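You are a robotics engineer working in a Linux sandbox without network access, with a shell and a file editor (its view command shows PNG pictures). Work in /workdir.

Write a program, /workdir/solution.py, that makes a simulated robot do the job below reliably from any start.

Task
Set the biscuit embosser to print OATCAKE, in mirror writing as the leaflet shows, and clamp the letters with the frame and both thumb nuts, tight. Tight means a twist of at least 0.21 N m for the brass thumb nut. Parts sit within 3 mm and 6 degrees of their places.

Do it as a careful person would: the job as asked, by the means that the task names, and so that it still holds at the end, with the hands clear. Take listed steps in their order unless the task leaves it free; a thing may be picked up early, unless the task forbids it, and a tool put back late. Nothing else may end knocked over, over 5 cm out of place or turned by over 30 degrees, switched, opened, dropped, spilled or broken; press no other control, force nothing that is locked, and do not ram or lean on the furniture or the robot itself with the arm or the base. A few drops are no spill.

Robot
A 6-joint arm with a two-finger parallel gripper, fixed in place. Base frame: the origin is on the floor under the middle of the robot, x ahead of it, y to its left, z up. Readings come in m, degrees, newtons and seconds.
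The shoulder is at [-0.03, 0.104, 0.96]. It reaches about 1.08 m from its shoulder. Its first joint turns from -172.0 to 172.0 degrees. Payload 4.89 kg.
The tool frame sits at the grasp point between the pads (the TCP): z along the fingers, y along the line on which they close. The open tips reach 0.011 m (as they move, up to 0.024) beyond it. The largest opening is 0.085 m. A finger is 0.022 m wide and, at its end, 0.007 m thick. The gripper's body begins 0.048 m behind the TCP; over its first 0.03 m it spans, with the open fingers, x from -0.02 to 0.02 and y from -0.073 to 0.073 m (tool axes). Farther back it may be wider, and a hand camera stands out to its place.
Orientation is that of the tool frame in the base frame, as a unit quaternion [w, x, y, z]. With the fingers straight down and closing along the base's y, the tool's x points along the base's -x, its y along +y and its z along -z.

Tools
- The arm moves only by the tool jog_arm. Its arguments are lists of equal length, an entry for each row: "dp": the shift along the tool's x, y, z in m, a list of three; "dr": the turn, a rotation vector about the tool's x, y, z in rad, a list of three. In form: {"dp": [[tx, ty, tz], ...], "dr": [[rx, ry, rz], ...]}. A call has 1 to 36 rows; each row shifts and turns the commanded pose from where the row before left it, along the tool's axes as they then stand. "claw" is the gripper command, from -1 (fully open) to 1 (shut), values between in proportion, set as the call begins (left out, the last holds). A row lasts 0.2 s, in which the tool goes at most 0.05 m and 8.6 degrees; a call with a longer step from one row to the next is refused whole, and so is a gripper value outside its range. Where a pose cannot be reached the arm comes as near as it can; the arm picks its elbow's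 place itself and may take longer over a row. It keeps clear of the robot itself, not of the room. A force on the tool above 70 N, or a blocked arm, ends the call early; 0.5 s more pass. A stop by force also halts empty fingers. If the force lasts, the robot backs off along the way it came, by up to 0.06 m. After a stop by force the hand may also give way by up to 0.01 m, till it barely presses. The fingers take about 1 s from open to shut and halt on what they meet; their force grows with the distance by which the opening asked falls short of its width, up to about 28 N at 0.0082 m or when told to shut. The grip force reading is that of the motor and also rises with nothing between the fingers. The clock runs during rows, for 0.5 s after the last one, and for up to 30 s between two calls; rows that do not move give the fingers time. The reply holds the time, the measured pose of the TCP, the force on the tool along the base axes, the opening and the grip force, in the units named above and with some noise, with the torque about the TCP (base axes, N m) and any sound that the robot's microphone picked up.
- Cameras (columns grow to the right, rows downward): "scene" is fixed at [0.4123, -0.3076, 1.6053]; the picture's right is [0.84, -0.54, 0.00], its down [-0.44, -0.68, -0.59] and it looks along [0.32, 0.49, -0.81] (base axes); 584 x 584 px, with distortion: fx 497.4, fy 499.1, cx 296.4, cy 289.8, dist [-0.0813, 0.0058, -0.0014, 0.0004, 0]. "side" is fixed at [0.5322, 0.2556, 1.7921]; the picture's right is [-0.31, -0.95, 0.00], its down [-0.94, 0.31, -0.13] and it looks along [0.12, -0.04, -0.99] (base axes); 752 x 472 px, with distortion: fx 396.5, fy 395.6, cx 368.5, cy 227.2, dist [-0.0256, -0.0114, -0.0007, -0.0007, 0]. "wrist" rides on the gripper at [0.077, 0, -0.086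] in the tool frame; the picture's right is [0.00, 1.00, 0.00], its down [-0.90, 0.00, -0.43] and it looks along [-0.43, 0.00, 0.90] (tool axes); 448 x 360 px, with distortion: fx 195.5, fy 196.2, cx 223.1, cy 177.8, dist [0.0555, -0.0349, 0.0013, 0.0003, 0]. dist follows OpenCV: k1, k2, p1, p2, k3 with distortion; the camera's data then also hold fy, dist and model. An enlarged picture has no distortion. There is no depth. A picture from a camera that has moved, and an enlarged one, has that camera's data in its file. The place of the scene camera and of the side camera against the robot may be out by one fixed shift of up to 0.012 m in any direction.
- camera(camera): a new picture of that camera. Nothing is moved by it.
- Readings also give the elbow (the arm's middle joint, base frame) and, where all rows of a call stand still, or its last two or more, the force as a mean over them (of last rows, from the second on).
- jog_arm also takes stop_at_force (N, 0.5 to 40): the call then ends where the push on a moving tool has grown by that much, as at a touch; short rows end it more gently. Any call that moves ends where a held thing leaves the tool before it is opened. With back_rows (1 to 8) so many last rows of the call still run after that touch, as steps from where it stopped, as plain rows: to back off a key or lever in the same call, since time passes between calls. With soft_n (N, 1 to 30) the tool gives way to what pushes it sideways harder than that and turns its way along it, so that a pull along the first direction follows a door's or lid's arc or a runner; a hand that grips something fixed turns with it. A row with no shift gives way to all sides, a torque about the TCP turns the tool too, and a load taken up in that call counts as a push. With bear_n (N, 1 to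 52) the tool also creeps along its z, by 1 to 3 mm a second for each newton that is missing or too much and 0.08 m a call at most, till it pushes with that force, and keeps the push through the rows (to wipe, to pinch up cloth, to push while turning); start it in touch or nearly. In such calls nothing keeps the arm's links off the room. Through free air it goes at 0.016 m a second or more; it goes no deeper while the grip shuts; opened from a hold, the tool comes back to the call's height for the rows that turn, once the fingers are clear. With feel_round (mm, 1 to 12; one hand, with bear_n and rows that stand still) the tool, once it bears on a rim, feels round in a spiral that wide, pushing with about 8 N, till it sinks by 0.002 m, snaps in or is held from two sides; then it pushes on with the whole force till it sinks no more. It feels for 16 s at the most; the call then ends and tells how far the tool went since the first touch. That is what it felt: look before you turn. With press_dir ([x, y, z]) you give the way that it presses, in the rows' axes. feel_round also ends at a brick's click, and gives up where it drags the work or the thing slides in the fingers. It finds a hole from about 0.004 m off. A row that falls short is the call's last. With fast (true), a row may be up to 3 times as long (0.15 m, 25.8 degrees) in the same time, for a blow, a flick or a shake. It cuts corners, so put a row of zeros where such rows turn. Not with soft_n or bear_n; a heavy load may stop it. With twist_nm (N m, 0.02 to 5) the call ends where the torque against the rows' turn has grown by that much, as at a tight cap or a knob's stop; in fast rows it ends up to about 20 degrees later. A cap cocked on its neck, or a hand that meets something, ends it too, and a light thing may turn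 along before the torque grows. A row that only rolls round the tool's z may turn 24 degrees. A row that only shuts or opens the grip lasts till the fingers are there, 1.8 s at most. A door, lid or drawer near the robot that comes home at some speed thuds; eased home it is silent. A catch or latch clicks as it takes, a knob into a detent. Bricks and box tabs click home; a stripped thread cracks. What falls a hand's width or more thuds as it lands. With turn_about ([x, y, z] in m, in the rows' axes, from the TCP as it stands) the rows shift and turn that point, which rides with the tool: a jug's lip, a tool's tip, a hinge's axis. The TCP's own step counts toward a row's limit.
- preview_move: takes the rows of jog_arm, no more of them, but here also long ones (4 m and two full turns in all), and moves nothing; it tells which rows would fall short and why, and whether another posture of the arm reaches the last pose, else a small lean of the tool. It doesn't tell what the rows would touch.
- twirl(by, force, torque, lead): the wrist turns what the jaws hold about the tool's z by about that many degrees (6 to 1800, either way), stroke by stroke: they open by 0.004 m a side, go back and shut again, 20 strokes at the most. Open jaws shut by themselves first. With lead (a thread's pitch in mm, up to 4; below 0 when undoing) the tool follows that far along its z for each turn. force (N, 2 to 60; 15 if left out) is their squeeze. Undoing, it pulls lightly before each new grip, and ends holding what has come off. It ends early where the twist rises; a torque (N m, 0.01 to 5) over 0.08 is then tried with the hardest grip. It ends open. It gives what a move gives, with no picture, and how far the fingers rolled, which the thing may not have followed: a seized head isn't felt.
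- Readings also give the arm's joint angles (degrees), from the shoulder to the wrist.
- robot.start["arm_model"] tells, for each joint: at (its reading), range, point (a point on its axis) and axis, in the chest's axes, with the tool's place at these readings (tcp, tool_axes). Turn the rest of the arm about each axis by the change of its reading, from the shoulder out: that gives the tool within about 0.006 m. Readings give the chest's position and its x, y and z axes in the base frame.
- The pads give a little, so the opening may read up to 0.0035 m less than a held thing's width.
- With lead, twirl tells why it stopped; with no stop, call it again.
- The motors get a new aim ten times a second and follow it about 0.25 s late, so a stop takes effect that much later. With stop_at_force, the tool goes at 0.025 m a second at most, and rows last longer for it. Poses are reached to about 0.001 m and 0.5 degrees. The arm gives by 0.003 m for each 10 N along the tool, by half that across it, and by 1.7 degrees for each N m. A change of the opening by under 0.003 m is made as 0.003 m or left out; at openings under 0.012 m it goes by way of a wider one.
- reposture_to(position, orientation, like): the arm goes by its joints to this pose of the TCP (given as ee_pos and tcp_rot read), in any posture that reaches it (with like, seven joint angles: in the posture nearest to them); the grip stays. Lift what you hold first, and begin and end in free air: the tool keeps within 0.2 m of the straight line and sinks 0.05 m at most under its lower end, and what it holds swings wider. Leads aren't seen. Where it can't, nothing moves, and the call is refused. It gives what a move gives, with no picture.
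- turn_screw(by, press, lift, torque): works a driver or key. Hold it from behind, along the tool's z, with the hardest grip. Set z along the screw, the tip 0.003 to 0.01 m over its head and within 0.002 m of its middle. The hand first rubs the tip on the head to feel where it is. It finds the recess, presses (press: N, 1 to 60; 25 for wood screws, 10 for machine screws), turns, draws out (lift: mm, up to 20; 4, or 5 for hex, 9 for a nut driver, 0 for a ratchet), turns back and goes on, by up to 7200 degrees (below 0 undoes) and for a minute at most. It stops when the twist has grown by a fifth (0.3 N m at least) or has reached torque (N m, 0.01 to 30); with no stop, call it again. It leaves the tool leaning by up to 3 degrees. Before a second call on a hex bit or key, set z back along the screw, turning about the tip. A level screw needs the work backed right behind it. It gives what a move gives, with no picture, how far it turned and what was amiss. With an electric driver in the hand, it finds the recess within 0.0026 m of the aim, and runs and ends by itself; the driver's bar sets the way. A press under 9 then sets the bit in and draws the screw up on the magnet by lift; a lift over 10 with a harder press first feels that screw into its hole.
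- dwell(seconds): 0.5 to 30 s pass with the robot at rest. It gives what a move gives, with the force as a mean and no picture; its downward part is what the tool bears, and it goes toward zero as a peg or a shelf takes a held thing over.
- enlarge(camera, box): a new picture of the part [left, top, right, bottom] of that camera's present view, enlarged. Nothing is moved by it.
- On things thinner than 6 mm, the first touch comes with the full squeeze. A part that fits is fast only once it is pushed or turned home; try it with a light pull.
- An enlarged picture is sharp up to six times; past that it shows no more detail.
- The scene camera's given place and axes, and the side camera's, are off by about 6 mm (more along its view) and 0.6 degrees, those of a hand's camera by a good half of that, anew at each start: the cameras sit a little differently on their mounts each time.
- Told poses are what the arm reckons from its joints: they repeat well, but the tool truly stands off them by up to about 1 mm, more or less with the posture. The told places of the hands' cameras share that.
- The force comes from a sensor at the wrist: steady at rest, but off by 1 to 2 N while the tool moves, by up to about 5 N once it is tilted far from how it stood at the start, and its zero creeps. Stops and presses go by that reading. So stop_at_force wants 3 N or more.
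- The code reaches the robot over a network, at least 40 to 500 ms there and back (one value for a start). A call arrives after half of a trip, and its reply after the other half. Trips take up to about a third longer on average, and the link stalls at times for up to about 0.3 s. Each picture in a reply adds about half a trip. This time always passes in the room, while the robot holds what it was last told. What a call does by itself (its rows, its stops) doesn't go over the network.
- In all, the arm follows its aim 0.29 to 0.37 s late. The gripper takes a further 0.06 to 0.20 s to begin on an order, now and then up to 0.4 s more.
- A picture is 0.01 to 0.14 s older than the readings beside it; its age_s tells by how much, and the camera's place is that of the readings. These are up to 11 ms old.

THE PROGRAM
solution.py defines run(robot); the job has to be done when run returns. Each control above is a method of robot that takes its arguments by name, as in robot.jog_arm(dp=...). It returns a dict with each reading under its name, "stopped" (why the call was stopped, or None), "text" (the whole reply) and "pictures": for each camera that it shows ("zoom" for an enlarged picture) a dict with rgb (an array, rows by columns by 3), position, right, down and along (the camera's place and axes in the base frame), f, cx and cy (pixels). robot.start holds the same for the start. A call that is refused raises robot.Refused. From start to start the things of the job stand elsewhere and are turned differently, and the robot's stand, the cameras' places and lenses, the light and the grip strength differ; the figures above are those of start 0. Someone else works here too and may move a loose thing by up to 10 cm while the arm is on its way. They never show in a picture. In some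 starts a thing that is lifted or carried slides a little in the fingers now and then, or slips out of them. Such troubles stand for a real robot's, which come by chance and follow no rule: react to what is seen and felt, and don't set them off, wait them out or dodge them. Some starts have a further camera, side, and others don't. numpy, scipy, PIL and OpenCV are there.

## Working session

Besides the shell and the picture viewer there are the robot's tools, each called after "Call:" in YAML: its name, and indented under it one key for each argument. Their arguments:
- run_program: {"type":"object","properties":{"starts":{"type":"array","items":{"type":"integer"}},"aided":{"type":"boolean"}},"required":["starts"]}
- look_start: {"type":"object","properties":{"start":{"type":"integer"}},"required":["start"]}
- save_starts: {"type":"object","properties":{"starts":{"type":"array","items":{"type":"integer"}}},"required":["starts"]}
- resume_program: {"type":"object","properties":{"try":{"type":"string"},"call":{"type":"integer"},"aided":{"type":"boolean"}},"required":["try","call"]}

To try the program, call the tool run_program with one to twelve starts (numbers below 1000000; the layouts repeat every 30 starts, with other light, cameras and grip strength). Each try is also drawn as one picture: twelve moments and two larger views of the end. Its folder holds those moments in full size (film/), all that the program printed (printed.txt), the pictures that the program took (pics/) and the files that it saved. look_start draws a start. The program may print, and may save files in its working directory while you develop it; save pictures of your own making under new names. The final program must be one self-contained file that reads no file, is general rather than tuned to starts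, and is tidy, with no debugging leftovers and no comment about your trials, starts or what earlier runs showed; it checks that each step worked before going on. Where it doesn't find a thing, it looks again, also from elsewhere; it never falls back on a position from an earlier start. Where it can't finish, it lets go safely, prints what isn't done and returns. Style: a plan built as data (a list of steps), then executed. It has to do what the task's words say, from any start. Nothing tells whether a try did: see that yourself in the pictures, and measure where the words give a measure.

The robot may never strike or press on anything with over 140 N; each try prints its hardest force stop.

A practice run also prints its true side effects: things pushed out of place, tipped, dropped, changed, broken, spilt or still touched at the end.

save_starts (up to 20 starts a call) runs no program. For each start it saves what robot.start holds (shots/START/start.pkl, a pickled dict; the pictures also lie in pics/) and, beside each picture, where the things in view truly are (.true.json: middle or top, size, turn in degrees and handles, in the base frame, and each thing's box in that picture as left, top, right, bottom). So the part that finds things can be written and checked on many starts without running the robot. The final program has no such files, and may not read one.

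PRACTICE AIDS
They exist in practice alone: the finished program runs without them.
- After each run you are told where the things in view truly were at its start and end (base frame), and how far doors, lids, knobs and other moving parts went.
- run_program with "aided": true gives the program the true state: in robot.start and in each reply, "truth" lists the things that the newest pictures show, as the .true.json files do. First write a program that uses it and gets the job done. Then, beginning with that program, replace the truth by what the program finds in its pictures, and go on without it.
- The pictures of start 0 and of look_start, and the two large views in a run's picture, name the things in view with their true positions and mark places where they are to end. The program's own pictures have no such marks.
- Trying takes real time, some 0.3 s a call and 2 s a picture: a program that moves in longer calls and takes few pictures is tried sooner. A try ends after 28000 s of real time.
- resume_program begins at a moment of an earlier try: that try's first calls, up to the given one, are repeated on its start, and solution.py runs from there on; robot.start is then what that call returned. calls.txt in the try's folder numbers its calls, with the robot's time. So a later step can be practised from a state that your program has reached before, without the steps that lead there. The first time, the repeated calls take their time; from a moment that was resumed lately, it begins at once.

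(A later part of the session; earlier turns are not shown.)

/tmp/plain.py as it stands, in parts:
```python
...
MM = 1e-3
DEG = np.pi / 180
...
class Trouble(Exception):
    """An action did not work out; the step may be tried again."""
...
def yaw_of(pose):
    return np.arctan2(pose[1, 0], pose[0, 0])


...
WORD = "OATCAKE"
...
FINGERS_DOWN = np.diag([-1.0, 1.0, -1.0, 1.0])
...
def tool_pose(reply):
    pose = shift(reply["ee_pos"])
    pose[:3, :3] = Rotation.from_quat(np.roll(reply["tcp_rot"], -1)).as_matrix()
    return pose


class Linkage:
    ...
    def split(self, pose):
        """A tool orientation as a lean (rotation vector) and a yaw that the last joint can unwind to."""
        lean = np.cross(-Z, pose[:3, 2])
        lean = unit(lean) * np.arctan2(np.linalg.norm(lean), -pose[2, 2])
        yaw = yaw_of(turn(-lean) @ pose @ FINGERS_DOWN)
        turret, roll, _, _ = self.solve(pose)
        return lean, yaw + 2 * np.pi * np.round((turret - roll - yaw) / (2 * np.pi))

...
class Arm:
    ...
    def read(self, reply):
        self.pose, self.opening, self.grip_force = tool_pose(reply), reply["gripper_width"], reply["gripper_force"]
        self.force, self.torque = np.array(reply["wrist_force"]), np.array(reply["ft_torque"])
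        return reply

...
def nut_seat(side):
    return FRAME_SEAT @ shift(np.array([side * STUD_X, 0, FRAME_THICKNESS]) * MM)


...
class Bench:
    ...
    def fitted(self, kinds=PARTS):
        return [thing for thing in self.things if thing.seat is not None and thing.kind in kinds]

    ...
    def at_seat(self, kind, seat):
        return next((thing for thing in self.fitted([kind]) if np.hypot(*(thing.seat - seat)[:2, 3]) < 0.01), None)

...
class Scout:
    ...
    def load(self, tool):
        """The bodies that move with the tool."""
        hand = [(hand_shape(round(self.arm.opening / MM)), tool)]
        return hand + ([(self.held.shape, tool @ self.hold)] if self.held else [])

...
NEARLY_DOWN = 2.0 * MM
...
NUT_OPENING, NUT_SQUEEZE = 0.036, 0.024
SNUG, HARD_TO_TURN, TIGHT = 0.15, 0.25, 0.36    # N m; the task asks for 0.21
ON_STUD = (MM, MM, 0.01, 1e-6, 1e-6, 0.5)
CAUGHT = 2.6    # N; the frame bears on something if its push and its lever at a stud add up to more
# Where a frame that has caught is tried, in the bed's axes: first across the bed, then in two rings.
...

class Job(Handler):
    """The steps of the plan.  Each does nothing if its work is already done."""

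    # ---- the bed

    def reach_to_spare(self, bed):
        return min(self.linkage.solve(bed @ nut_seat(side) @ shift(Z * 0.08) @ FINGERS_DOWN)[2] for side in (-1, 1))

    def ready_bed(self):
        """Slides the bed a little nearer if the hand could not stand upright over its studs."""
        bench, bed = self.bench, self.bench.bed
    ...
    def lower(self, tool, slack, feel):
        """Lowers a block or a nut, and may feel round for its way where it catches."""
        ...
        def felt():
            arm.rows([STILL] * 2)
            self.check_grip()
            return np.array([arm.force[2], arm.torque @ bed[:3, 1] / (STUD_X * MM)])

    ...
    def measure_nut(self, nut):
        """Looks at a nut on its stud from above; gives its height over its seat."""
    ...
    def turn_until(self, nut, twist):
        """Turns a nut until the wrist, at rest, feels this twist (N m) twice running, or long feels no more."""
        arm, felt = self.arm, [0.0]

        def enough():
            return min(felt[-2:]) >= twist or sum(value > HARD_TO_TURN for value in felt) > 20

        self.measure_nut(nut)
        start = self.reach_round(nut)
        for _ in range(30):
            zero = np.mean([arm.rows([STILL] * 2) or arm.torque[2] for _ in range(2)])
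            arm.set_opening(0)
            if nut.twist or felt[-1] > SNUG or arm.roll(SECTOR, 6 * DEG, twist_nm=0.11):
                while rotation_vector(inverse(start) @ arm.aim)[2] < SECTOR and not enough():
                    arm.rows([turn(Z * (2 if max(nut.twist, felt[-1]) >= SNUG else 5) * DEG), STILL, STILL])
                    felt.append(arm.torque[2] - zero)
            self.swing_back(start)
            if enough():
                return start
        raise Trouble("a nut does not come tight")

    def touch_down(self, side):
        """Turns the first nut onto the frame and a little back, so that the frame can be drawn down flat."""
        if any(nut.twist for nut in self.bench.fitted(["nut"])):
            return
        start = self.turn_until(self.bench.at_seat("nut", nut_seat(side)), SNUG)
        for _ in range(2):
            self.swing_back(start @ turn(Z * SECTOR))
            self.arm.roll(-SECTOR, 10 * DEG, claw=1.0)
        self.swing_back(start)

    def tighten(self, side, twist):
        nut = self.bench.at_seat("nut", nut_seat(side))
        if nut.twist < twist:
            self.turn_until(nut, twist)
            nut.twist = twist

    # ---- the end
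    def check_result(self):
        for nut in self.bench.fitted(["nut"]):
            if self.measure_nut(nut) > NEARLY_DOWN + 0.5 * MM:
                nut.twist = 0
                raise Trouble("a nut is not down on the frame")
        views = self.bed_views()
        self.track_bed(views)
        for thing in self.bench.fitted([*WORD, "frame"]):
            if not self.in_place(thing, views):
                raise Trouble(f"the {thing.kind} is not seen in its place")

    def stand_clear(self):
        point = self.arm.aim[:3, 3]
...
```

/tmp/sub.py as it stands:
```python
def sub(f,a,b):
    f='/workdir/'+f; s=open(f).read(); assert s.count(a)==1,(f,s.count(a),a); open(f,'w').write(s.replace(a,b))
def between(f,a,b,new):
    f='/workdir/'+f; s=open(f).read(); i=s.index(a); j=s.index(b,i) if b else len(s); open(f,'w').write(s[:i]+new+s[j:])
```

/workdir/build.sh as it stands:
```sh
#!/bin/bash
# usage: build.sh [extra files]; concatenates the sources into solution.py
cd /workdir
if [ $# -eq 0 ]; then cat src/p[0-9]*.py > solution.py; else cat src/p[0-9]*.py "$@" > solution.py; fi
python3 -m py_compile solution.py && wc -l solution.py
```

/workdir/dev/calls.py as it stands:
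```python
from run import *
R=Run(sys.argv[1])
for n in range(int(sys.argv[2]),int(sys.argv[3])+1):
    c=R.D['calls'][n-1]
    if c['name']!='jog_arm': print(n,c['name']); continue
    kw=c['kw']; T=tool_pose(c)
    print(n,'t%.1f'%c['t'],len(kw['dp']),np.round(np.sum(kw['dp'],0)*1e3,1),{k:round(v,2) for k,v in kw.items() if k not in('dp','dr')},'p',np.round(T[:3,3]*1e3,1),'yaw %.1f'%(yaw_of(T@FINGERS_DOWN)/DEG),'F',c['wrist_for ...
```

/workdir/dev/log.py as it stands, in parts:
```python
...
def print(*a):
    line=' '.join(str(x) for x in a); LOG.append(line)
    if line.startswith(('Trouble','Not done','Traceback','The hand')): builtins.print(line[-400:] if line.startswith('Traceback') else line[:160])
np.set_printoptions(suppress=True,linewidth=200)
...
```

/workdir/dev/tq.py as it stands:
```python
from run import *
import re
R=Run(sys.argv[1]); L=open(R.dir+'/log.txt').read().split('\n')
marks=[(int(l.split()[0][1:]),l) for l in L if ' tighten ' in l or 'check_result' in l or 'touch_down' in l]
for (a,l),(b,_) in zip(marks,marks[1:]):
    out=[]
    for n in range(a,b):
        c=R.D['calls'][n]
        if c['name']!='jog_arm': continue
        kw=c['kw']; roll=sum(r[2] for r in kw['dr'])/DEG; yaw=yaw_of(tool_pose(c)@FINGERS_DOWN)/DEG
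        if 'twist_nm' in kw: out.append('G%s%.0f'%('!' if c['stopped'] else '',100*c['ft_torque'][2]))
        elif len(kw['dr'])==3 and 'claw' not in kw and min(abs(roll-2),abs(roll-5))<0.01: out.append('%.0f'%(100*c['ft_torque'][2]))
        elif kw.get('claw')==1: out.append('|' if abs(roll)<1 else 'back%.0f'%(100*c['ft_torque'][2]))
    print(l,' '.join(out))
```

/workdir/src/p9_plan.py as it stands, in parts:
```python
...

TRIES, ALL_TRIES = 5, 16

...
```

View /workdir/runs/027_start94/pics/000_side.png

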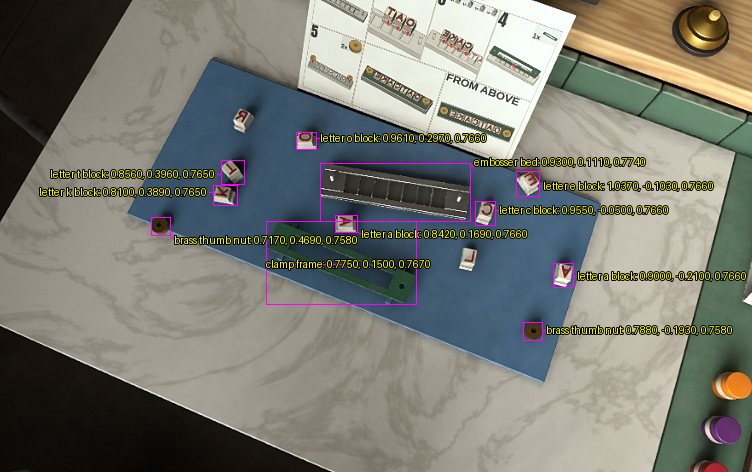

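```bash
cd /workdir/dev && for s in 79 86 92 93 94 95 97 98 100 101 104 107; do echo $s $(grep ' height' ../runs/026_start$s/log.txt | awk '{print $NF}'); done; for r in ../runs/0{18,22,24,25}_start*; do b=$(basename $r); python3 tq.py $b 2>/dev/null | grep 'tighten 1 0.36' | head -1 | cut -d'|' -f2- | cut -c1-110 | sed "s/^/$b /"; done
```

```text
79 8.31 3.06 2.35 8.25 3.04 2.21 2.23 2.35 0.72 0.44 0.42 0.43 0.55
86 8.01 3.90 2.19 7.97 3.70 2.36 2.37 2.31 0.42 0.43 0.41 0.47 0.53
92 8.03 4.10 2.16 8.16 4.08 2.45 2.43 2.03 0.93 0.36 0.58 0.32 0.76
93 7.86 3.10 2.16 8.06 3.23 2.11 2.10 2.12 0.80 0.69 0.52 0.36 0.52
94 8.31 3.57 2.07 7.98 3.15 2.53 2.06 1.83 2.30 0.60 0.70 0.52 0.30 0.36
95 8.14 3.22 2.30 2.33 2.14 2.14 8.56 3.65 2.15 2.03 2.49 0.84 0.61 0.98 0.62 0.81
97 8.11 3.04 2.11 8.02 2.99 2.17 2.06 2.19 0.66 0.57 0.56 0.65 0.43
98 8.13 3.18 1.93 7.96 3.27 1.84 2.05 2.28 0.74 0.61 0.60 1.00 0.74
100 7.99 3.12 1.92 8.71 3.51 2.20 1.99 1.83 1.20 0.51 1.02 0.18 1.02
101 8.03 2.94 1.99 8.05 3.11 1.85 1.88 1.76 0.32 0.39 0.38 0.21 0.40
104 8.20 2.89 2.19 8.21 3.28 1.68 1.58 2.23 0.67 0.50 0.22 0.64 0.65
107 7.79 2.63 2.24 7.89 2.86 2.21 2.25 2.40 0.62 0.77 0.56 0.45 0.94
022_start35  9 3 3 -1 -3 1 20 26 27 28 26 31 31 33 29 28 27 26 22 23 24 22 22 17 18 14 11 | 18 16 18 13 13 12 8 4 0 1 0 -4
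022_start61  36 39 42
022_start62  16 16 14 10 4 4 1 -8 1 18 20 30 31 31 31 36 30 42 37 36 41 43
022_start68  29 29 32 35 37 38 41 36 34 31 34 29 28 26 25 26 20 19 15 11 9 4 1 -4 -6 -3 26 38 | -3 -10 -8 10 29 43 45
022_start73  20 23 22 21 21 17 15 14 15 11 7 2 1 -1 -10 -11 15 22 27 31 26 39 33 35 29 32 40 | -11 -11 16 35 38
022_start75  25 34 34 33 36 35 38 38
022_start76  22 20 17 15 15 10 2 0 10 24 27 33 33 35 37 40 35 38 44 40
022_start80  13 12 10 9 5 3 -2 -1 -5 -7 -5 17 23 30 32 28 29 29 27 26 22 21 20 22 17 16 14 11 | 20 19 14 14 13 13 9 6 4 0 
022_start81  0 -10 -8 22 34 29 38 34 36 39 43
022_start85  22 29 29 32 35 36
022_start88  30 27 28 33 45 33 37 34 33 30 31 28 23 17 16 11 8 -4 -5 21 42 43
024_start63  20 16 16 14 11 10 7 5 0 -7 -8 2 20 27 22 27 26 30 32 35 25 40 40
024_start69  1 15 21 23 22 23 24 25 32 29 33 37 33 37 35 35 31 31 29 30 27 27 22 20 20 18 18 | 24 22 20 18 14 13 9 9 7 3 -
024_start71  19 17 16 11 8 6 -9 -7 15 29 25 26 29 23 33 30 32 35 38 37 44 42
025_start72  29 29 31 32 31 35 34 39 37 41 45
025_start78  9 3 -1 -6 -15 -6 19 25 30 30 29 36 36 38 42
025_start79 #922 t1553 v195 tighten 1 0.36 
025_start82  35 37 41
025_start83  34 34 31 26 27 23 25 19 18 13 11 5 -2 -4 -11 -11 14 29 38 46
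025_start84  26 24 27 31 30 35 37 37
025_start87  22 20 22 23 20 19 14 15 14 14 9 10 9 5 4 3 -3 -4 17 24 25 37 30 28 31 30 24 | 16 30 29 28 27 29 27 27 26 22 2
```

View /workdir/runs/026_start107/film.png

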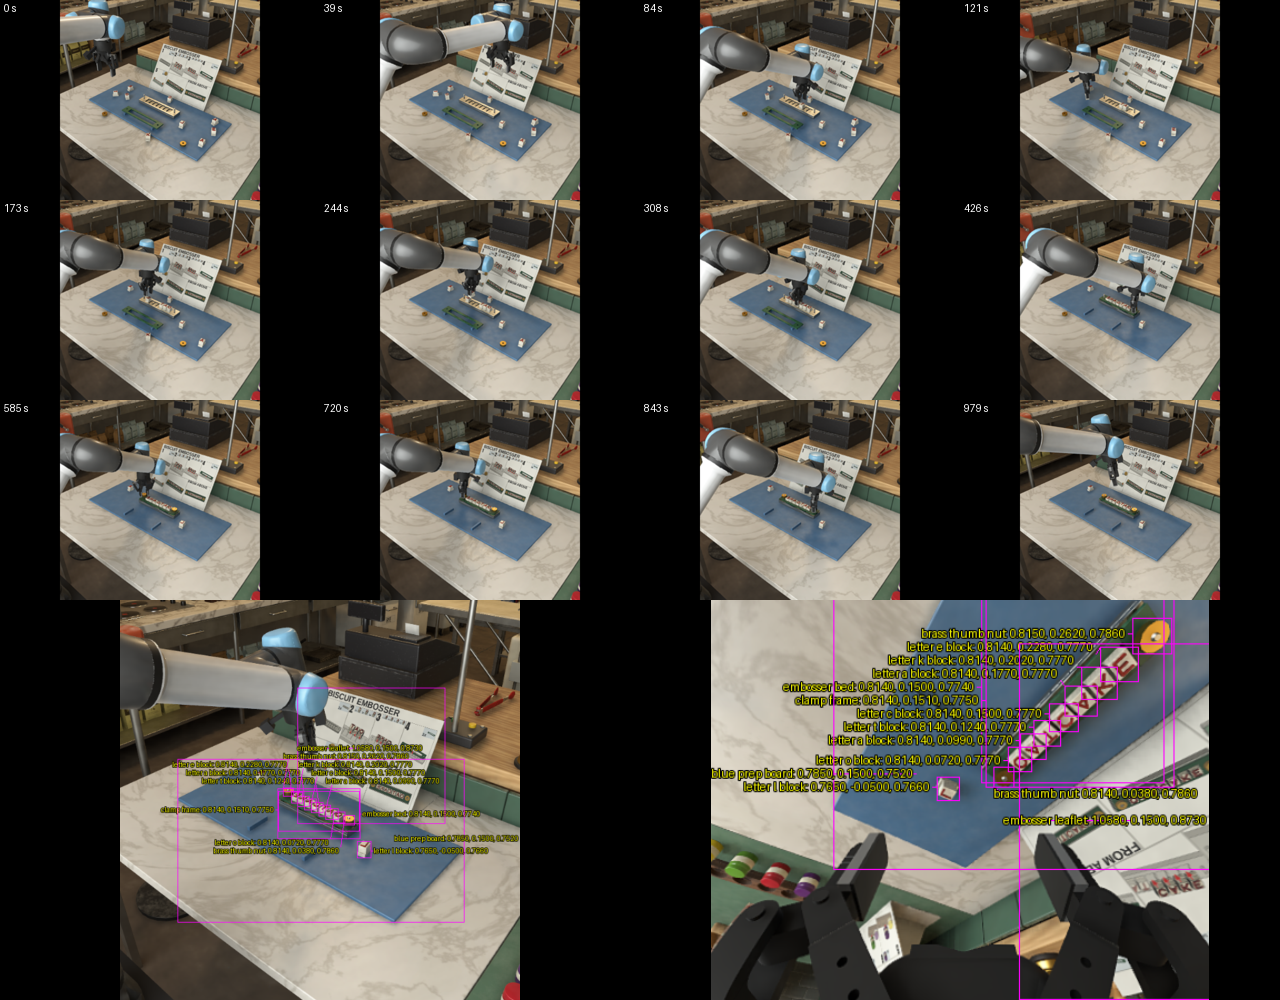

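```bash
cd /workdir/dev && python3 - <<'EOF'
from run import *
for name,a,b in (('026_start100',640,690),('026_start86',720,765),('026_start98',690,760)):
    C=pickle.load(open('/workdir/runs/%s/dev.pkl'%name,'rb'))['calls']
    print(name)
    print(' '.join('%.0f/%.1f/%.0f'%(yaw_of(tool_pose(c)@FINGERS_DOWN)/DEG,c['gripper_width']*1e3,c['ft_torque'][2]*100) for c in C[a:b] if c['name']=='jog_arm'))
EOF
```

```text
026_start100
-63/35.9/1 -63/35.9/1 -63/30.0/2 -65/30.0/26 -67/30.0/27 -69/30.0/27 -70/30.0/26 -73/30.0/28 -75/30.0/33 -77/30.0/32 -78/30.0/29 -81/30.0/30 -83/30.0/29 -85/30.0/29 -87/29.7/22 -89/29.7/21 -91/29.7/16 -93/29.2/17 -95/29.2/10 -97/28.9/8 -99/28.4/-3 -101/28.1/-6 -103/28.1/16 -105/27.5/31 -107/28.1/36 -109/28.1/35 -111/28.1/38 -112/28.1/39 -63/35.9/2 -63/35.9/1 -63/35.9/2 -63/35.9/0 -63/35.9/1 -63/35.9/1 -63/29.2/2 -65/29.2/27 -67/29.2/28 -69/29.2/33 -71/29.2/35 -73/29.2/36 -75/29.2/35 -76/29.2/38 -78/29.2/35 -80/29.2/35 -82/29.2/42 -84/29.2/42 -63/35.9/1 -63/35.9/0
026_start86
123/36.0/-2 123/36.0/-1 123/36.0/-1 122/29.9/0 121/29.5/19 119/29.5/13 117/29.5/6 114/29.2/3 112/28.8/-1 110/28.8/-6 108/28.4/-16 106/28.1/-6 105/27.7/16 103/27.7/28 101/27.7/25 99/27.7/28 97/28.1/33 95/28.1/34 93/28.1/35 91/28.1/37 122/36.0/-2 122/36.0/-1 123/36.0/1 123/36.0/0 123/36.0/1 123/36.0/1 123/29.5/-2 121/29.5/22 119/29.5/22 117/29.5/22 115/29.5/24 113/29.5/27 112/29.5/26 109/29.5/30 107/29.5/35 106/29.5/37 103/29.5/34 101/29.5/37 99/29.5/36 97/29.5/37 96/29.5/40 123/36.4/0 123/36.4/-2
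026_start98
117/36.3/-1 117/28.3/-4 115/27.9/0 113/27.5/18 111/27.9/33 109/27.9/32 108/28.3/34 105/28.3/34 103/28.8/31 101/28.8/27 99/29.2/29 97/29.2/26 95/29.6/25 93/29.6/24 91/29.6/20 89/30.0/22 87/30.0/19 85/30.0/19 83/30.0/20 81/30.0/15 79/29.6/14 77/29.6/10 75/29.6/10 73/29.2/9 71/29.2/4 69/28.8/3 67/28.3/-3 65/27.9/-5 63/27.9/11 117/36.3/0 117/36.3/0 117/36.3/0 117/29.2/-7 115/28.8/4 113/28.8/4 111/28.3/-4 109/27.9/-3 107/27.5/17 106/27.9/32 103/27.9/31 101/28.3/34 99/28.8/28 97/28.8/34 96/29.2/30 93/29.2/26 91/29.6/27 89/29.6/25 88/29.6/24 85/30.0/21 83/30.0/20 81/30.0/18 79/30.0/18 77/30.0/17 75/29.6/16 73/29.6/14 71/29.6/10 69/29.2/8 67/29.2/6 65/28.8/5 63/28.3/1 117/35.9/1 117/35.9/2 117/35.9/0 117/29.6/1 115/29.6/5 113/29.2/9 111/29.2/4 109/28.8/3 107/28.3/-2 105/27.9/-5
```

```bash
cd /workdir && head -c 900 shots/0/pics/000_wrist.true.json; echo; ls runs/026_start107 runs/026_start107/film | head -40; ls runs | grep -E 'start(17|47|77)$'; sed -n 520,532p runs/026_start107/calls.txt | cut -c1-200; python3 - <<'EOF'
import pickle
C=pickle.load(open('/workdir/runs/026_start107/dev.pkl','rb'))['calls']
for i in (529,530,605,616,630): print(i,C[i-1]['text'][:700].replace('\n',' | '),'\n')
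EOF
```

```text
{"time_s": 0.0, "things": [{"name": "embosser bed", "centre": [0.865, 0.2, 0.774], "size": [0.26, 0.06, 0.048], "yaw": -90.0, "tilt": 0, "foot_top_z": [0.75, 0.798], "box": [122, 288, 202, 309]}, {"name": "letter o block", "centre": [0.934, 0.275, 0.766], "size": [0.022, 0.036, 0.031], "yaw": -87.0, "tilt": 0, "foot_top_z": [0.75, 0.781]}, {"name": "letter a block", "centre": [0.908, -0.115, 0.766], "size": [0.022, 0.036, 0.031], "yaw": -168.0, "tilt": 0, "foot_top_z": [0.75, 0.781]}, {"name": "letter t block", "centre": [0.97, 0.429, 0.765], "size": [0.022, 0.036, 0.031], "yaw": 74.0, "tilt": 0, "foot_top_z": [0.75, 0.781]}, {"name": "letter c block", "centre": [0.955, 0.107, 0.766], "size": [0.022, 0.036, 0.031], "yaw": 10.0, "tilt": 0, "foot_top_z": [0.75, 0.781], "box": [132, 310, 145, 324]}, {"name": "letter a block", "centre": [0.694, -0.051, 0.766], "size": [0.022, 0.036, 0.031], 
runs/026_start107:
calls.txt
dev.pkl
film
film.png
log.txt
pics
printed.txt
solution.py

runs/026_start107/film:
00_0s.png
01_39s.png
02_84s.png
03_121s.png
04_173s.png
05_244s.png
06_308s.png
07_426s.png
08_585s.png
09_720s.png
10_843s.png
11_979s.png
024_start77
520 785.9 s jog_arm
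521 786.9 s jog_arm
522 788.0 s jog_arm
523 789.3 s jog_arm
524 792.1 s jog_arm
525 794.0 s jog_arm
526 795.0 s jog_arm
527 796.1 s jog_arm
528 797.4 s jog_arm
529 798.4 s jog_arm
530 799.6 s jog_arm
531 800.9 s jog_arm
532 802.2 s jog_arm
529 t: 798.4 | ee_pos: [0.8149, 0.2623, 0.8108] | tcp_rot: [0.002, 0.846, -0.534, -0.003] | wrist_force: [-0.9, -1.1, 1.3] | ft_torque: [0.2, -0.11, -0.41] | gripper_width: 0.03 | gripper_force: 42.3 | joint angles: [9.5, 52.0, 0.0, 63.3, 115.0, 89.9, -106.1] | elbow: [0.3891, 0.0622, 1.2209] | joints allow a turn about the tool's z of: [280.0, -60.0] | chest position: [-0.0001, 0.0002, 0.96] | chest axes: [[1.0, 0.0, 0.0], [0.0, 1.0, 0.0], [0.0, 0.0, 1.0]] | stopped in row 3: the torque grew by the amount asked; the commanded pose is now the measured one 

530 t: 799.6 | ee_pos: [0.8149, 0.2624, 0.8108] | tcp_rot: [0.001, 0.83, -0.558, -0.003] | wrist_force: [-0.4, -1.3, 1.4] | mean force: [-0.93, -1.51, 1.1] | ft_torque: [0.16, -0.22, 0.35] | gripper_width: 0.03 | gripper_force: 41.8 | joint angles: [9.5, 52.0, 0.0, 63.4, 115.0, 89.9, -102.6] | elbow: [0.389, 0.062, 1.2221] | joints allow a turn about the tool's z of: [270.0, -70.0] | chest position: [-0.0001, 0.0002, 0.96] | chest axes: [[1.0, 0.0, 0.0], [0.0, 1.0, 0.0], [0.0, 0.0, 1.0]] 

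605 t: 916.3 | ee_pos: [0.8141, 0.0377, 0.8109] | tcp_rot: [0.001, 0.767, -0.642, -0.002] | wrist_force: [-1.7, -2.1, 1.5] | mean force: [-1.45, -2.05, 1.44] | ft_torque: [0.26, -0.23, 0.52] | gripper_width: 0.0296 | gripper_force: 41.5 | joint angles: [-7.4, 46.3, 0.0, 74.5, 120.5, 89.9, -107.5] | elbow: [0.3651, -0.0321, 1.254] | joints allow a turn about the tool's z of: [280.0, -60.0] | chest position: [-0.0001, 0.0002, 0.96] | chest axes: [[1.0, 0.0, 0.0], [0.0, 1.0, 0.0], [0.0, 0.0, 1.0]] 

616 t: 929.4 | ee_pos: [0.8146, 0.2617, 0.8113] | tcp_rot: [0.002, 0.849, -0.528, 0.003] | wrist_force: [-1.0, -1.8, 1.4] | ft_torque: [0.23, -0.12, -0.38] | gripper_width: 0.0276 | gripper_force: 42.0 | joint angles: [9.6, 51.8, 0.0, 63.9, 115.8, 90.3, -106.7] | elbow: [0.388, 0.062, 1.2229] | joints allow a turn about the tool's z of: [280.0, -60.0] | chest position: [-0.0001, 0.0002, 0.96] | chest axes: [[1.0, 0.0, 0.0], [0.0, 1.0, 0.0], [0.0, 0.0, 1.0]] | stopped in row 3: the torque grew by the amount asked; the commanded pose is now the measured one 

630 t: 946.2 | ee_pos: [0.8138, 0.038, 0.8108] | tcp_rot: [0.0, 0.841, -0.54, -0.001] | wrist_force: [-0.6, -1.9, 1.5] | mean force: [-0.48, -2.06, 1.72] | ft_torque: [0.25, -0.07, 0.83] | gripper_width: 0.0279 | gripper_force: 41.4 | joint angles: [-7.4, 46.2, 0.0, 74.8, 120.9, 89.9, -122.0] | elbow: [0.3648, -0.032, 1.2539] | joints allow a turn about the tool's z of: [290.0, -50.0] | chest position: [-0.0001, 0.0002, 0.96] | chest axes: [[1.0, 0.0, 0.0], [0.0, 1.0, 0.0], [0.0, 0.0, 1.0]] 
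```

```bash
cd /workdir && python3 - <<'EOF'
exec(open('/tmp/sub.py').read())
f='src/p8_job.py'
sub(f,'''SNUG, HARD_TO_TURN, TIGHT = 0.15, 0.25, 0.36    # N m; the task asks for 0.21
''','''SNUG, HARD_TO_TURN, TIGHT = 0.15, 0.25, 0.36    # N m; the task asks for 0.21
TWIST_NOISE = 0.12          # N m; the most by which a single reading is out
''')
sub(f,'''

class Job(Handler):''','''

def surest(twists):
    """The greatest twist that a series of readings proves: one felt twice running, or once well over the noise."""
    return max(max(twists) - TWIST_NOISE, *map(min, twists, twists[1:] + [0.0]))


class Job(Handler):''')
sub(f,'''        """Turns a nut until the wrist, at rest, feels this twist (N m) twice running, or long feels no more."""''',
'''        """Turns a nut until the wrist, at rest, feels this twist (N m) or long feels no more; gives what it felt."""''')
sub(f,'''            return min(felt[-2:]) >= twist or sum''','''            return surest(felt) >= twist or sum''')
sub(f,'''            if enough():
                return start
''','''            if enough():
                return surest(felt)
''')
sub(f,'''        start = self.turn_until(self.bench.at_seat("nut", nut_seat(side)), SNUG)
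''','''        self.turn_until(self.bench.at_seat("nut", nut_seat(side)), SNUG)
        start = self.arm.aim
''')
sub(f,'''            self.turn_until(nut, twist)
            nut.twist = twist
''','''            nut.twist = self.turn_until(nut, twist)
''')
sub(f,'''        for nut in self.bench.fitted(["nut"]):
            if self.measure_nut(nut) > NEARLY_DOWN + 0.5 * MM:
                nut.twist = 0
                raise Trouble("a nut is not down on the frame")
''','''        nuts = self.bench.fitted(["nut"])
        for nut in nuts:
            if self.measure_nut(nut) > NEARLY_DOWN + 0.5 * MM or nut.twist < HARD_TO_TURN:
                nut.twist = 0
                raise Trouble("a nut is not tight on the frame")
''')
sub(f,'''                raise Trouble(f"the {thing.kind} is not seen in its place")
''','''                raise Trouble(f"the {thing.kind} is not seen in its place")
        print(f"{WORD} is set and clamped; the nuts took {nuts[0].twist:.2f} and {nuts[1].twist:.2f} N m")
''')
EOF
sed -i "s/line.startswith(('Trouble',/line.startswith(('OATCAKE','Trouble',/" dev/log.py
./build.sh dev/log.py && cat src/p[0-9]*.py > /tmp/plain.py && python3 dev/names.py /tmp/plain.py; grep -n -A22 "def touch_down" src/p8_job.py; grep -n -B3 -A16 "Trouble at" runs/026_start95/log.txt | cut -c1-230 | head -120
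```

```text
2025 solution.py
undefined set()
unused ['run']
unknown attrs set()
long lines []
308:    def touch_down(self, side):
309-        """Turns the first nut onto the frame and a little back, so that the frame can be drawn down flat."""
310-        if any(nut.twist for nut in self.bench.fitted(["nut"])):
311-            return
312-        self.turn_until(self.bench.at_seat("nut", nut_seat(side)), SNUG)
313-        start = self.arm.aim
314-        for _ in range(2):
315-            self.swing_back(start @ turn(Z * SECTOR))
316-            self.arm.roll(-SECTOR, 10 * DEG, claw=1.0)
317-        self.swing_back(start)
318-
319-    def tighten(self, side, twist):
320-        nut = self.bench.at_seat("nut", nut_seat(side))
321-        if nut.twist < twist:
322-            nut.twist = self.turn_until(nut, twist)
323-
324-    # ---- the end
325-
326-    def check_result(self):
327-        nuts = self.bench.fitted(["nut"])
328-        for nut in nuts:
329-            if self.measure_nut(nut) > NEARLY_DOWN + 0.5 * MM or nut.twist < HARD_TO_TURN:
330-                nut.twist = 0
126-#240 t380 v75 pick nut grip(c0.0 w29) 0.045
127-       fit45 nut v [75] [ 0.2   0.18  0.    0.   -0.    0.71] 0.98
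128-     #248 {'dp': 11} p [772.4 -30.3 846.9] F [0.2, -0.3, -0.3] T [0.04, 0.02, 0.0] w 0.0 stopped in row 5: the held thing left the tool; the commanded pose is 
129:Trouble at 'put the right nut on its stud': the arm was stopped on its way (stopped in row 5: the held thing left the tool; the commanded pose is now the measured one)
130-#248 t398 v76 let_go
131-#249 t399 v76 survey
132-       fit46 board v [76, 77, 78] [-0.02  0.05  2.82  0.   -0.   -0.07] 0.63
133-       fit47 assembly v [81, 82] [ 0.16  5.68  0.    0.   -0.   -0.09] 0.83
134-       fit48 assembly v [81, 82] [-0.05 -0.26  0.    0.   -0.   -0.01] 0.83
135-       fit49 assembly v [81, 82] [ 0.16  0.68  0.    0.   -0.   -0.09] 0.83
136-       fit50 assembly v [84, 85] [-0.12  0.14  0.    0.    0.   -0.01] 0.73
137-       identify R [905.  421.4 750.5] yaw -93.3 tilt 0.0 0.87 v [80, 81]
138-       identify L [815.7 -49.3 750.5] yaw -81.0 tilt 0.0 0.92 v [82]
139-       identify nut [735.1 -60.8 750.5] yaw 3.4 tilt 0.0 0.87 v [76, 77]
140-       identify nut [722.1 502.3 750.5] yaw -1.3 tilt 0.0 0.80 v [79]
141-   level 750.5 [('frame', [866, 151, 775], 0), ('bed', [866, 151, 774], 0), ('A', [866, 177, 778], 0), ('A', [866, 99, 778], 0), ('E', [866, 229, 778], 0), ('O', [866, 73, 778], 0), ('K', [866, 203, 778], 0), ('T', [866, 125, 
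142-#269 t434 v86 ready_bed
143-#269 t434 v86 set_block 2
144-#269 t434 v86 set_block 1
145-#269 t434 v86 set_block 0
--
191-#382 t636 v99 pick nut grip(c0.0 w29) 0.045
192-       fit68 nut v [99] [ 0.23  0.63  0.    0.   -0.    0.1 ] 0.98
193-     #389 {'dp': 3} p [722.5 503.6 794.2] F [-0.1, 0.0, -0.7] T [0.01, -0.01, -0.03] w 0.0 stopped in row 1: the held thing left the tool; the commanded pose is 
194:Trouble at 'put the left nut on its stud': the nut has slipped from the fingers
195-#389 t650 v100 let_go
196-#390 t652 v100 survey
197-       fit69 board v [100, 101, 102] [ 0.06 -0.04  2.54  0.   -0.    0.04] 0.67
198-       fit70 assembly v [105, 106] [-0.02  2.18  0.    0.   -0.    0.01] 0.81
199-       fit71 assembly v [105, 106] [ 0.78 -0.13  0.    0.   -0.    0.12] 0.82
200-       fit72 assembly v [105, 106] [-0.02  1.18  0.    0.   -0.    0.01] 0.82
201-       fit73 assembly v [108, 109] [-0.2   0.06  0.    0.    0.   -0.02] 0.75
202-       identify R [905.  421.4 750.5] yaw -93.5 tilt 0.0 0.86 v [104, 105]
203-       identify L [815.6 -49.1 750.5] yaw -81.0 tilt 0.0 0.92 v [106]
204-       identify nut [721.8 502.  750.5] yaw -2.0 tilt 0.0 0.82 v [103]
205-   level 750.5 [('frame', [866, 151, 775], 0), ('bed', [866, 151, 774], 0), ('A', [866, 177, 778], 0), ('A', [866, 99, 778], 0), ('E', [866, 229, 778], 0), ('O', [867, 73, 778], 0), ('K', [866, 203, 778], 0), ('T', [866, 125, 
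206-#410 t689 v110 ready_bed
207-#410 t689 v110 set_block 2
208-#410 t689 v110 set_block 1
209-#410 t689 v110 set_block 0
210-#410 t689 v110 set_block 6
--
225-#413 t692 v112 pick nut grip(c0.0 w29) 0.045
226-       fit78 nut v [112] [ 0.35  0.26  0.    0.   -0.    1.92] 0.96
227-     #420 {'dp': 3} p [722.3 501.8 838.8] F [0.0, 0.2, -0.8] T [-0.02, 0.0, -0.01] w 0.0 stopped in row 3: the held thing left the tool; the commanded pose is 
228:Trouble at 'put the left nut on its stud': the nut has slipped from the fingers
229-#420 t707 v113 let_go
230-#421 t708 v113 survey
231-       fit79 board v [113, 114, 115] [-0.    0.21  2.1   0.   -0.   -0.01] 0.72
232-       fit80 assembly v [118, 119] [ 0.52  1.76  0.    0.   -0.   -1.51] 0.82
233-       fit81 assembly v [118, 119] [ 0.37 -0.42  0.    0.   -0.    0.06] 0.81
234-       fit82 assembly v [118, 119] [-0.21  0.76  0.    0.   -0.   -0.01] 0.82
235-       fit83 assembly v [121, 122] [0.06 0.38 0.   0.   0.   0.01] 0.76
236-       identify R [904.9 421.6 750.5] yaw -93.5 tilt 0.0 0.87 v [117, 118]
237-       identify L [815.4 -49.  750.5] yaw -81.0 tilt 0.0 0.92 v [119]
238-       identify nut [722.7 502.  750.5] yaw 4.0 tilt 0.0 0.86 v [116]
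239-   level 750.5 [('frame', [866, 151, 775], 0), ('bed', [866, 151, 774], 0), ('A', [866, 177, 778], 0), ('A', [867, 99, 778], 0), ('E', [866, 229, 778], 0), ('O', [867, 73, 778], 0), ('K', [866, 203, 778], 0), ('T', [867, 125, 
240-#441 t745 v123 ready_bed
241-#441 t745 v123 set_block 2
242-#441 t745 v123 set_block 1
243-#441 t745 v123 set_block 0
244-#441 t745 v123 set_block 6
--
259-#444 t748 v125 pick nut grip(c0.0 w29) 0.045
260-       fit88 nut v [125] [-0.31  0.62  0.   -0.   -0.    1.88] 0.94
261-     #451 {'dp': 3} p [722.9 502.3 839.8] F [0.6, 0.1, -1.0] T [-0.01, 0.08, -0.01] w 0.0 stopped in row 3: the held thing left the tool; the commanded pose is 
262:Trouble at 'put the left nut on its stud': the nut has slipped from the fingers
263-#451 t763 v126 let_go
264-#452 t764 v126 survey
265-       fit89 board v [126, 127, 128] [ 0.01 -0.    2.1   0.   -0.    0.01] 0.67
266-       fit90 assembly v [131, 132] [0.08 0.1  0.   0.   0.   0.31] 0.15
267-       fit91 assembly v [131, 132] [ 0.47 -0.31  0.    0.   -0.    0.11] 0.82
268-       fit92 assembly v [131, 132] [-0.02  0.9   0.    0.   -0.    0.  ] 0.82
269-       fit93 assembly v [134, 135] [-0.53  0.22  0.    0.    0.   -0.04] 0.78
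270-       identify R [905.  421.5 750.5] yaw -93.5 tilt 0.0 0.87 v [130, 131]
271-       identify L [815.5 -49.3 750.5] yaw -81.1 tilt 0.0 0.91 v [132]
272-       identify nut [723.  501.4 750.5] yaw -0.7 tilt 0.0 0.85 v [129]
273-   level 750.5 [('frame', [866, 152, 775], 0), ('bed', [866, 152, 774], 0), ('A', [866, 178, 778], 0), ('A', [867, 100, 778], 0), ('E', [866, 230, 778], 0), ('O', [867, 74, 778], 0), ('K', [866, 204, 778], 0), ('T', [866, 126,
274-#472 t801 v136 ready_bed
275-#472 t801 v136 set_block 2
276-#472 t801 v136 set_block 1
277-#472 t801 v136 set_block 0
278-#472 t801 v136 set_block 6
```

```bash
cd /workdir/dev && cat > slips.py <<'EOF'
from run import *
import re
tot=Counter()
for d in sorted(glob.glob('/workdir/runs/0*/dev.pkl')):
    try: L=open(d.replace('dev.pkl','log.txt')).read().split('\n')
    except: continue
    C=pickle.load(open(d,'rb')).get('calls',[])
    g=[c['gripper_force'] for c in C if c['name']=='jog_arm' and c['kw'].get('claw')==1]
    out=[]
    for l in L:
        m=re.match(r'#(\d+) t\S+ v\S+ pick (\S+)',l)
        if m:
            n=int(m.group(1)); k=m.group(2)
            i=next((j for j in range(n,min(n+12,len(C))) if C[j]['name']=='jog_arm' and C[j]['kw'].get('claw')==1),None)
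            out.append(k[0].lower() if k in('nut','frame') else 'B'); kk=out[-1]; tot[kk]+=1
            if kk=='n' and i is not None: out[-1]+='(%.1f)'%(C[i]['gripper_width']*1e3)
        if l.startswith('Trouble') and ('slipped' in l or 'left the tool' in l): out[-1]+='!'; tot[kk+'!']+=1
    if g: print(d.split('/')[-2],'%.0f'%np.median(g),' '.join(out))
print(tot)
EOF
python3 slips.py; python3 calls.py 026_start95 385 390;  python3 calls.py 026_start95 416 421; python3 calls.py 026_start95 447 452; python3 calls.py 026_start95 478 486
```

```text
018_start10 35 B B B B B B B B B f n(28.9) n(27.9) n(29.2)
018_start14 33 B B B B B B B B B f n(28.8)! n(28.8) n(28.8) n(30.1)
018_start29 40 B B B B B B B B f n(28.8) n(28.8) n(30.0)
018_start35 21 B B B B B B B f n(29.9) n(29.9)
018_start37 36 B B B B B B B B B B f n(30.1) n(30.1)
018_start6 45 B B B B B B B B! B f n(29.9) n(28.1) n(28.3) n(29.9)
022_start35 21 B B B B B B B f n(29.9) n(29.9)
022_start60 32 B B B B B B B B B f!
022_start61 42 B B B B B B B B B f n(27.5) n(27.9) n(27.5)
022_start62 31 B B B B B B B B f n(29.2) n(28.8) n(28.8)
022_start68 31 B B B B B B B B B B f n(27.6) n(30.0) n(30.0)
022_start73 31 B B B B B B B B f n(27.5) n(29.6)
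022_start75 37 B B B B B B B f n(28.8) n(29.9)
022_start76 34 B B B B B B B! B B B f n(30.0) n(29.3)
022_start80 22 B B B B B B! B B B B B f n(30.0) n(27.5)
022_start81 40 B B B B! B B B B B B B B f f f n(29.2) n(27.5)! n(27.5)
022_start85 42 B B B B B B B B f n(27.6) n(27.6)
022_start88 43 B B B B B B B B f n(28.8) n(28.8)
024_start63 28 B B B B B B B B B! B B f f f n(29.6) n(29.6)
024_start64 37 B B B B B B B B B f f
024_start69 26 B B B B B B B B B B f f f n(29.2)! n(30.0) n(28.8) n(28.0)
024_start71 39 B B B B B B B B B B B f f f n(29.3) n(27.6)
024_start72 45 B B B B B B B B B f f f
024_start77 30 B B B B! B B B B! B f f f n(30.0) n(27.6)! n(28.8)! n n n
025_start72 45 B B B B B B B B B n(30.0) f f f n(28.0) n(27.5)
025_start78 40 B B B B B B B f f f n(30.0) n(28.0)
025_start79 26 B! B B B B B B B f f f n(28.8) n(27.7)! n(28.8)
025_start82 41 B B B B B B B B B B! B B f f f n(28.1) n(0.0) n(29.9)
025_start83 35 B B B B B B B f f n(30.0) n(28.8)
025_start84 43 B B B B B B B B f f f n(27.8) n(29.2)! n(30.0)
025_start86 44 B B B B B B B f
025_start87 20 B B B B B B B! B B B B! B f f f n(28.8) n(28.8)! n(28.4)
026_start100 40 B B B B B B B B B f n(28.9) n(28.4) n(30.0)
026_start101 44 B B B B B B B B B B f n(29.5) n(27.7)
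026_start104 42 B B B B B B B B B B f n(28.7) n(28.7) n(28.7) n(28.7)
026_start107 42 B B B B B B B B f n(29.6) n(28.9)
026_start79 26 B B B B! B B B B f n(29.1) n(28.8)
026_start86 44 B B B B B B B B f n(29.9) n(29.9)
026_start92 26 B B B B B B B B f n(29.9) n(28.1) n(29.9)
026_start93 40 B B B B B B B B B B f n(29.3) n(30.0)
026_start94 27 B B B B B B B B B f n(29.0) n(28.7)
026_start95 44 B B B B B B B f n(30.1)! n(29.2) n(30.1)! n(27.5)! n(29.2)! n(27.5)
026_start97 24 B B B B B B B B B B f n(30.0) n(30.0)
026_start98 21 B B B B B B B B B B f n(28.8) n(30.0) n(30.0)
Counter({'B': 395, 'n': 110, 'f': 70, 'n!': 12, 'B!': 12, 'f!': 1})
385 t643.8 3 [-1.  -0.4 20.5] {} p [722.  502.  813.3] yaw 28.6 F [0.4, 0.3, -0.2] T [-0.04, 0.05, 0.0] w 0.0452  []
386 t646.3 8 [-0.8  0.7 35. ] {'stop_at_force': 6} p [722.5 503.6 778.1] yaw 28.6 F [0.1, 0.1, -0.4] T [0.0, 0.01, 0.01] w 0.0452  []
387 t648.1 1 [0. 0. 0.] {'claw': 1.0} p [722.5 503.4 778.2] yaw 29.0 F [0.2, 0.3, -0.1] T [-0.01, 0.03, 0.01] w 0.0301  []
388 t649.7 4 [ -0.  -0. -12.] {'stop_at_force': 8} p [722.4 503.5 790.1] yaw 29.0 F [0.5, 0.1, -0.6] T [0.0, 0.08, -0.03] w 0.0301  []
389 t650.5 3 [ -0.  -0. -48.] {} p [722.5 503.6 794.2] yaw 29.0 F [-0.1, 0.0, -0.7] T [0.01, -0.01, -0.03] w 0.0 stopped in row 1: the held thi []
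390 t651.9 3 [ -0.1  -0.1 -40.7] {} p [722.2 503.4 834.4] yaw 29.0 F [0.2, -0.2, -0.8] T [0.03, 0.02, -0.02] w 0.0  []
416 t700.1 3 [-1.7  0.1 18.3] {} p [722.2 501.8 813.6] yaw 13.4 F [-0.2, 0.7, -0.4] T [-0.08, -0.02, 0.01] w 0.0455  []
417 t702.5 8 [-0.1  0.3 35.3] {'stop_at_force': 6} p [722.6 502.1 778.6] yaw 12.9 F [0.2, 0.0, -0.5] T [0.01, 0.02, 0.0] w 0.0455  []
418 t704.1 1 [0. 0. 0.] {'claw': 1.0} p [722.5 502.3 778.4] yaw 12.9 F [0.3, 0.4, -0.2] T [0.01, 0.06, -0.01] w 0.0275  []
419 t705.8 4 [ -0.  -0. -12.] {'stop_at_force': 8} p [722.2 501.8 789.9] yaw 12.9 F [0.3, -0.1, -1.7] T [0.0, 0.04, -0.02] w 0.0275  []
420 t707.2 3 [ -0.   -0.  -48.2] {} p [722.3 501.8 838.8] yaw 12.9 F [0.0, 0.2, -0.8] T [-0.02, 0.0, -0.01] w 0.0 stopped in row 3: the held thi []
421 t708.2 1 [0. 0. 0.] {} p [722.3 501.8 838.5] yaw 12.9 F [0.3, 0.5, -0.6] T [-0.06, 0.03, -0.02] w 0.0  []
447 t756.3 3 [-0.5 -0.1 19.4] {} p [721.9 501.8 813.2] yaw 49.0 F [0.7, 0.1, -1.0] T [-0.02, 0.11, 0.0] w 0.0448  []
448 t758.5 7 [-0.8  0.3 34.9] {'stop_at_force': 6} p [723.  502.4 778.5] yaw 49.0 F [0.1, 0.3, -0.4] T [-0.04, 0.0, 0.01] w 0.0448  []
449 t760.1 1 [0. 0. 0.] {'claw': 1.0} p [723.  502.4 778.9] yaw 49.0 F [0.1, 0.0, -0.1] T [0.0, 0.02, 0.02] w 0.0292  []
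450 t761.8 4 [ -0.  -0. -12.] {'stop_at_force': 8} p [723.4 502.3 790.3] yaw 49.0 F [0.2, -0.2, -1.6] T [0.02, 0.01, -0.02] w 0.0292  []
451 t763.1 3 [ -0.   -0.  -48.7] {} p [722.9 502.3 839.8] yaw 49.0 F [0.6, 0.1, -1.0] T [-0.01, 0.08, -0.01] w 0.0 stopped in row 3: the held thi []
452 t764.1 1 [0. 0. 0.] {} p [723.  502.3 839.9] yaw 49.0 F [0.5, -0.2, -1.1] T [0.02, 0.06, -0.02] w 0.0  []
478 t812.0 3 [ 0.8 -0.2 21.3] {} p [723.2 501.3 813. ] yaw -0.6 F [0.0, -0.1, -0.5] T [0.02, -0.01, 0.02] w 0.0452  []
479 t814.2 7 [ 0.2  0.2 34.7] {'stop_at_force': 6} p [722.8 502.  777.3] yaw -0.6 F [0.3, 0.1, -0.5] T [0.0, 0.02, 0.03] w 0.0452  []
480 t815.9 1 [0. 0. 0.] {'claw': 1.0} p [722.9 501.7 777.5] yaw -0.5 F [0.2, -0.1, -0.2] T [-0.02, 0.01, 0.01] w 0.0275  []
481 t817.5 4 [ -0.   0. -12.] {'stop_at_force': 8} p [722.7 501.6 789.9] yaw -0.5 F [-0.2, 0.3, -1.5] T [-0.04, -0.05, -0.01] w 0.0275  []
482 t818.9 3 [ -0.    0.  -47.3] {} p [722.8 501.7 836.9] yaw -0.5 F [0.3, -0.1, -1.6] T [0.03, 0.02, 0.0] w 0.0275  []
483 t822.8 15 [-231.4  -83.9  -18. ] {} p [852.  261.6 854.6] yaw -89.7 F [0.1, 0.5, -1.6] T [-0.07, 0.02, -0.01] w 0.0275  []
484 enlarge
485 enlarge
486 enlarge
```

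```bash
cd /workdir && sed -i 's/^TRIES, ALL_TRIES = 5, 16/TRIES, ALL_TRIES = 7, 22    # for one step and for the whole job/' src/p9_plan.py && ./build.sh dev/log.py
```

```text
2025 solution.py
```

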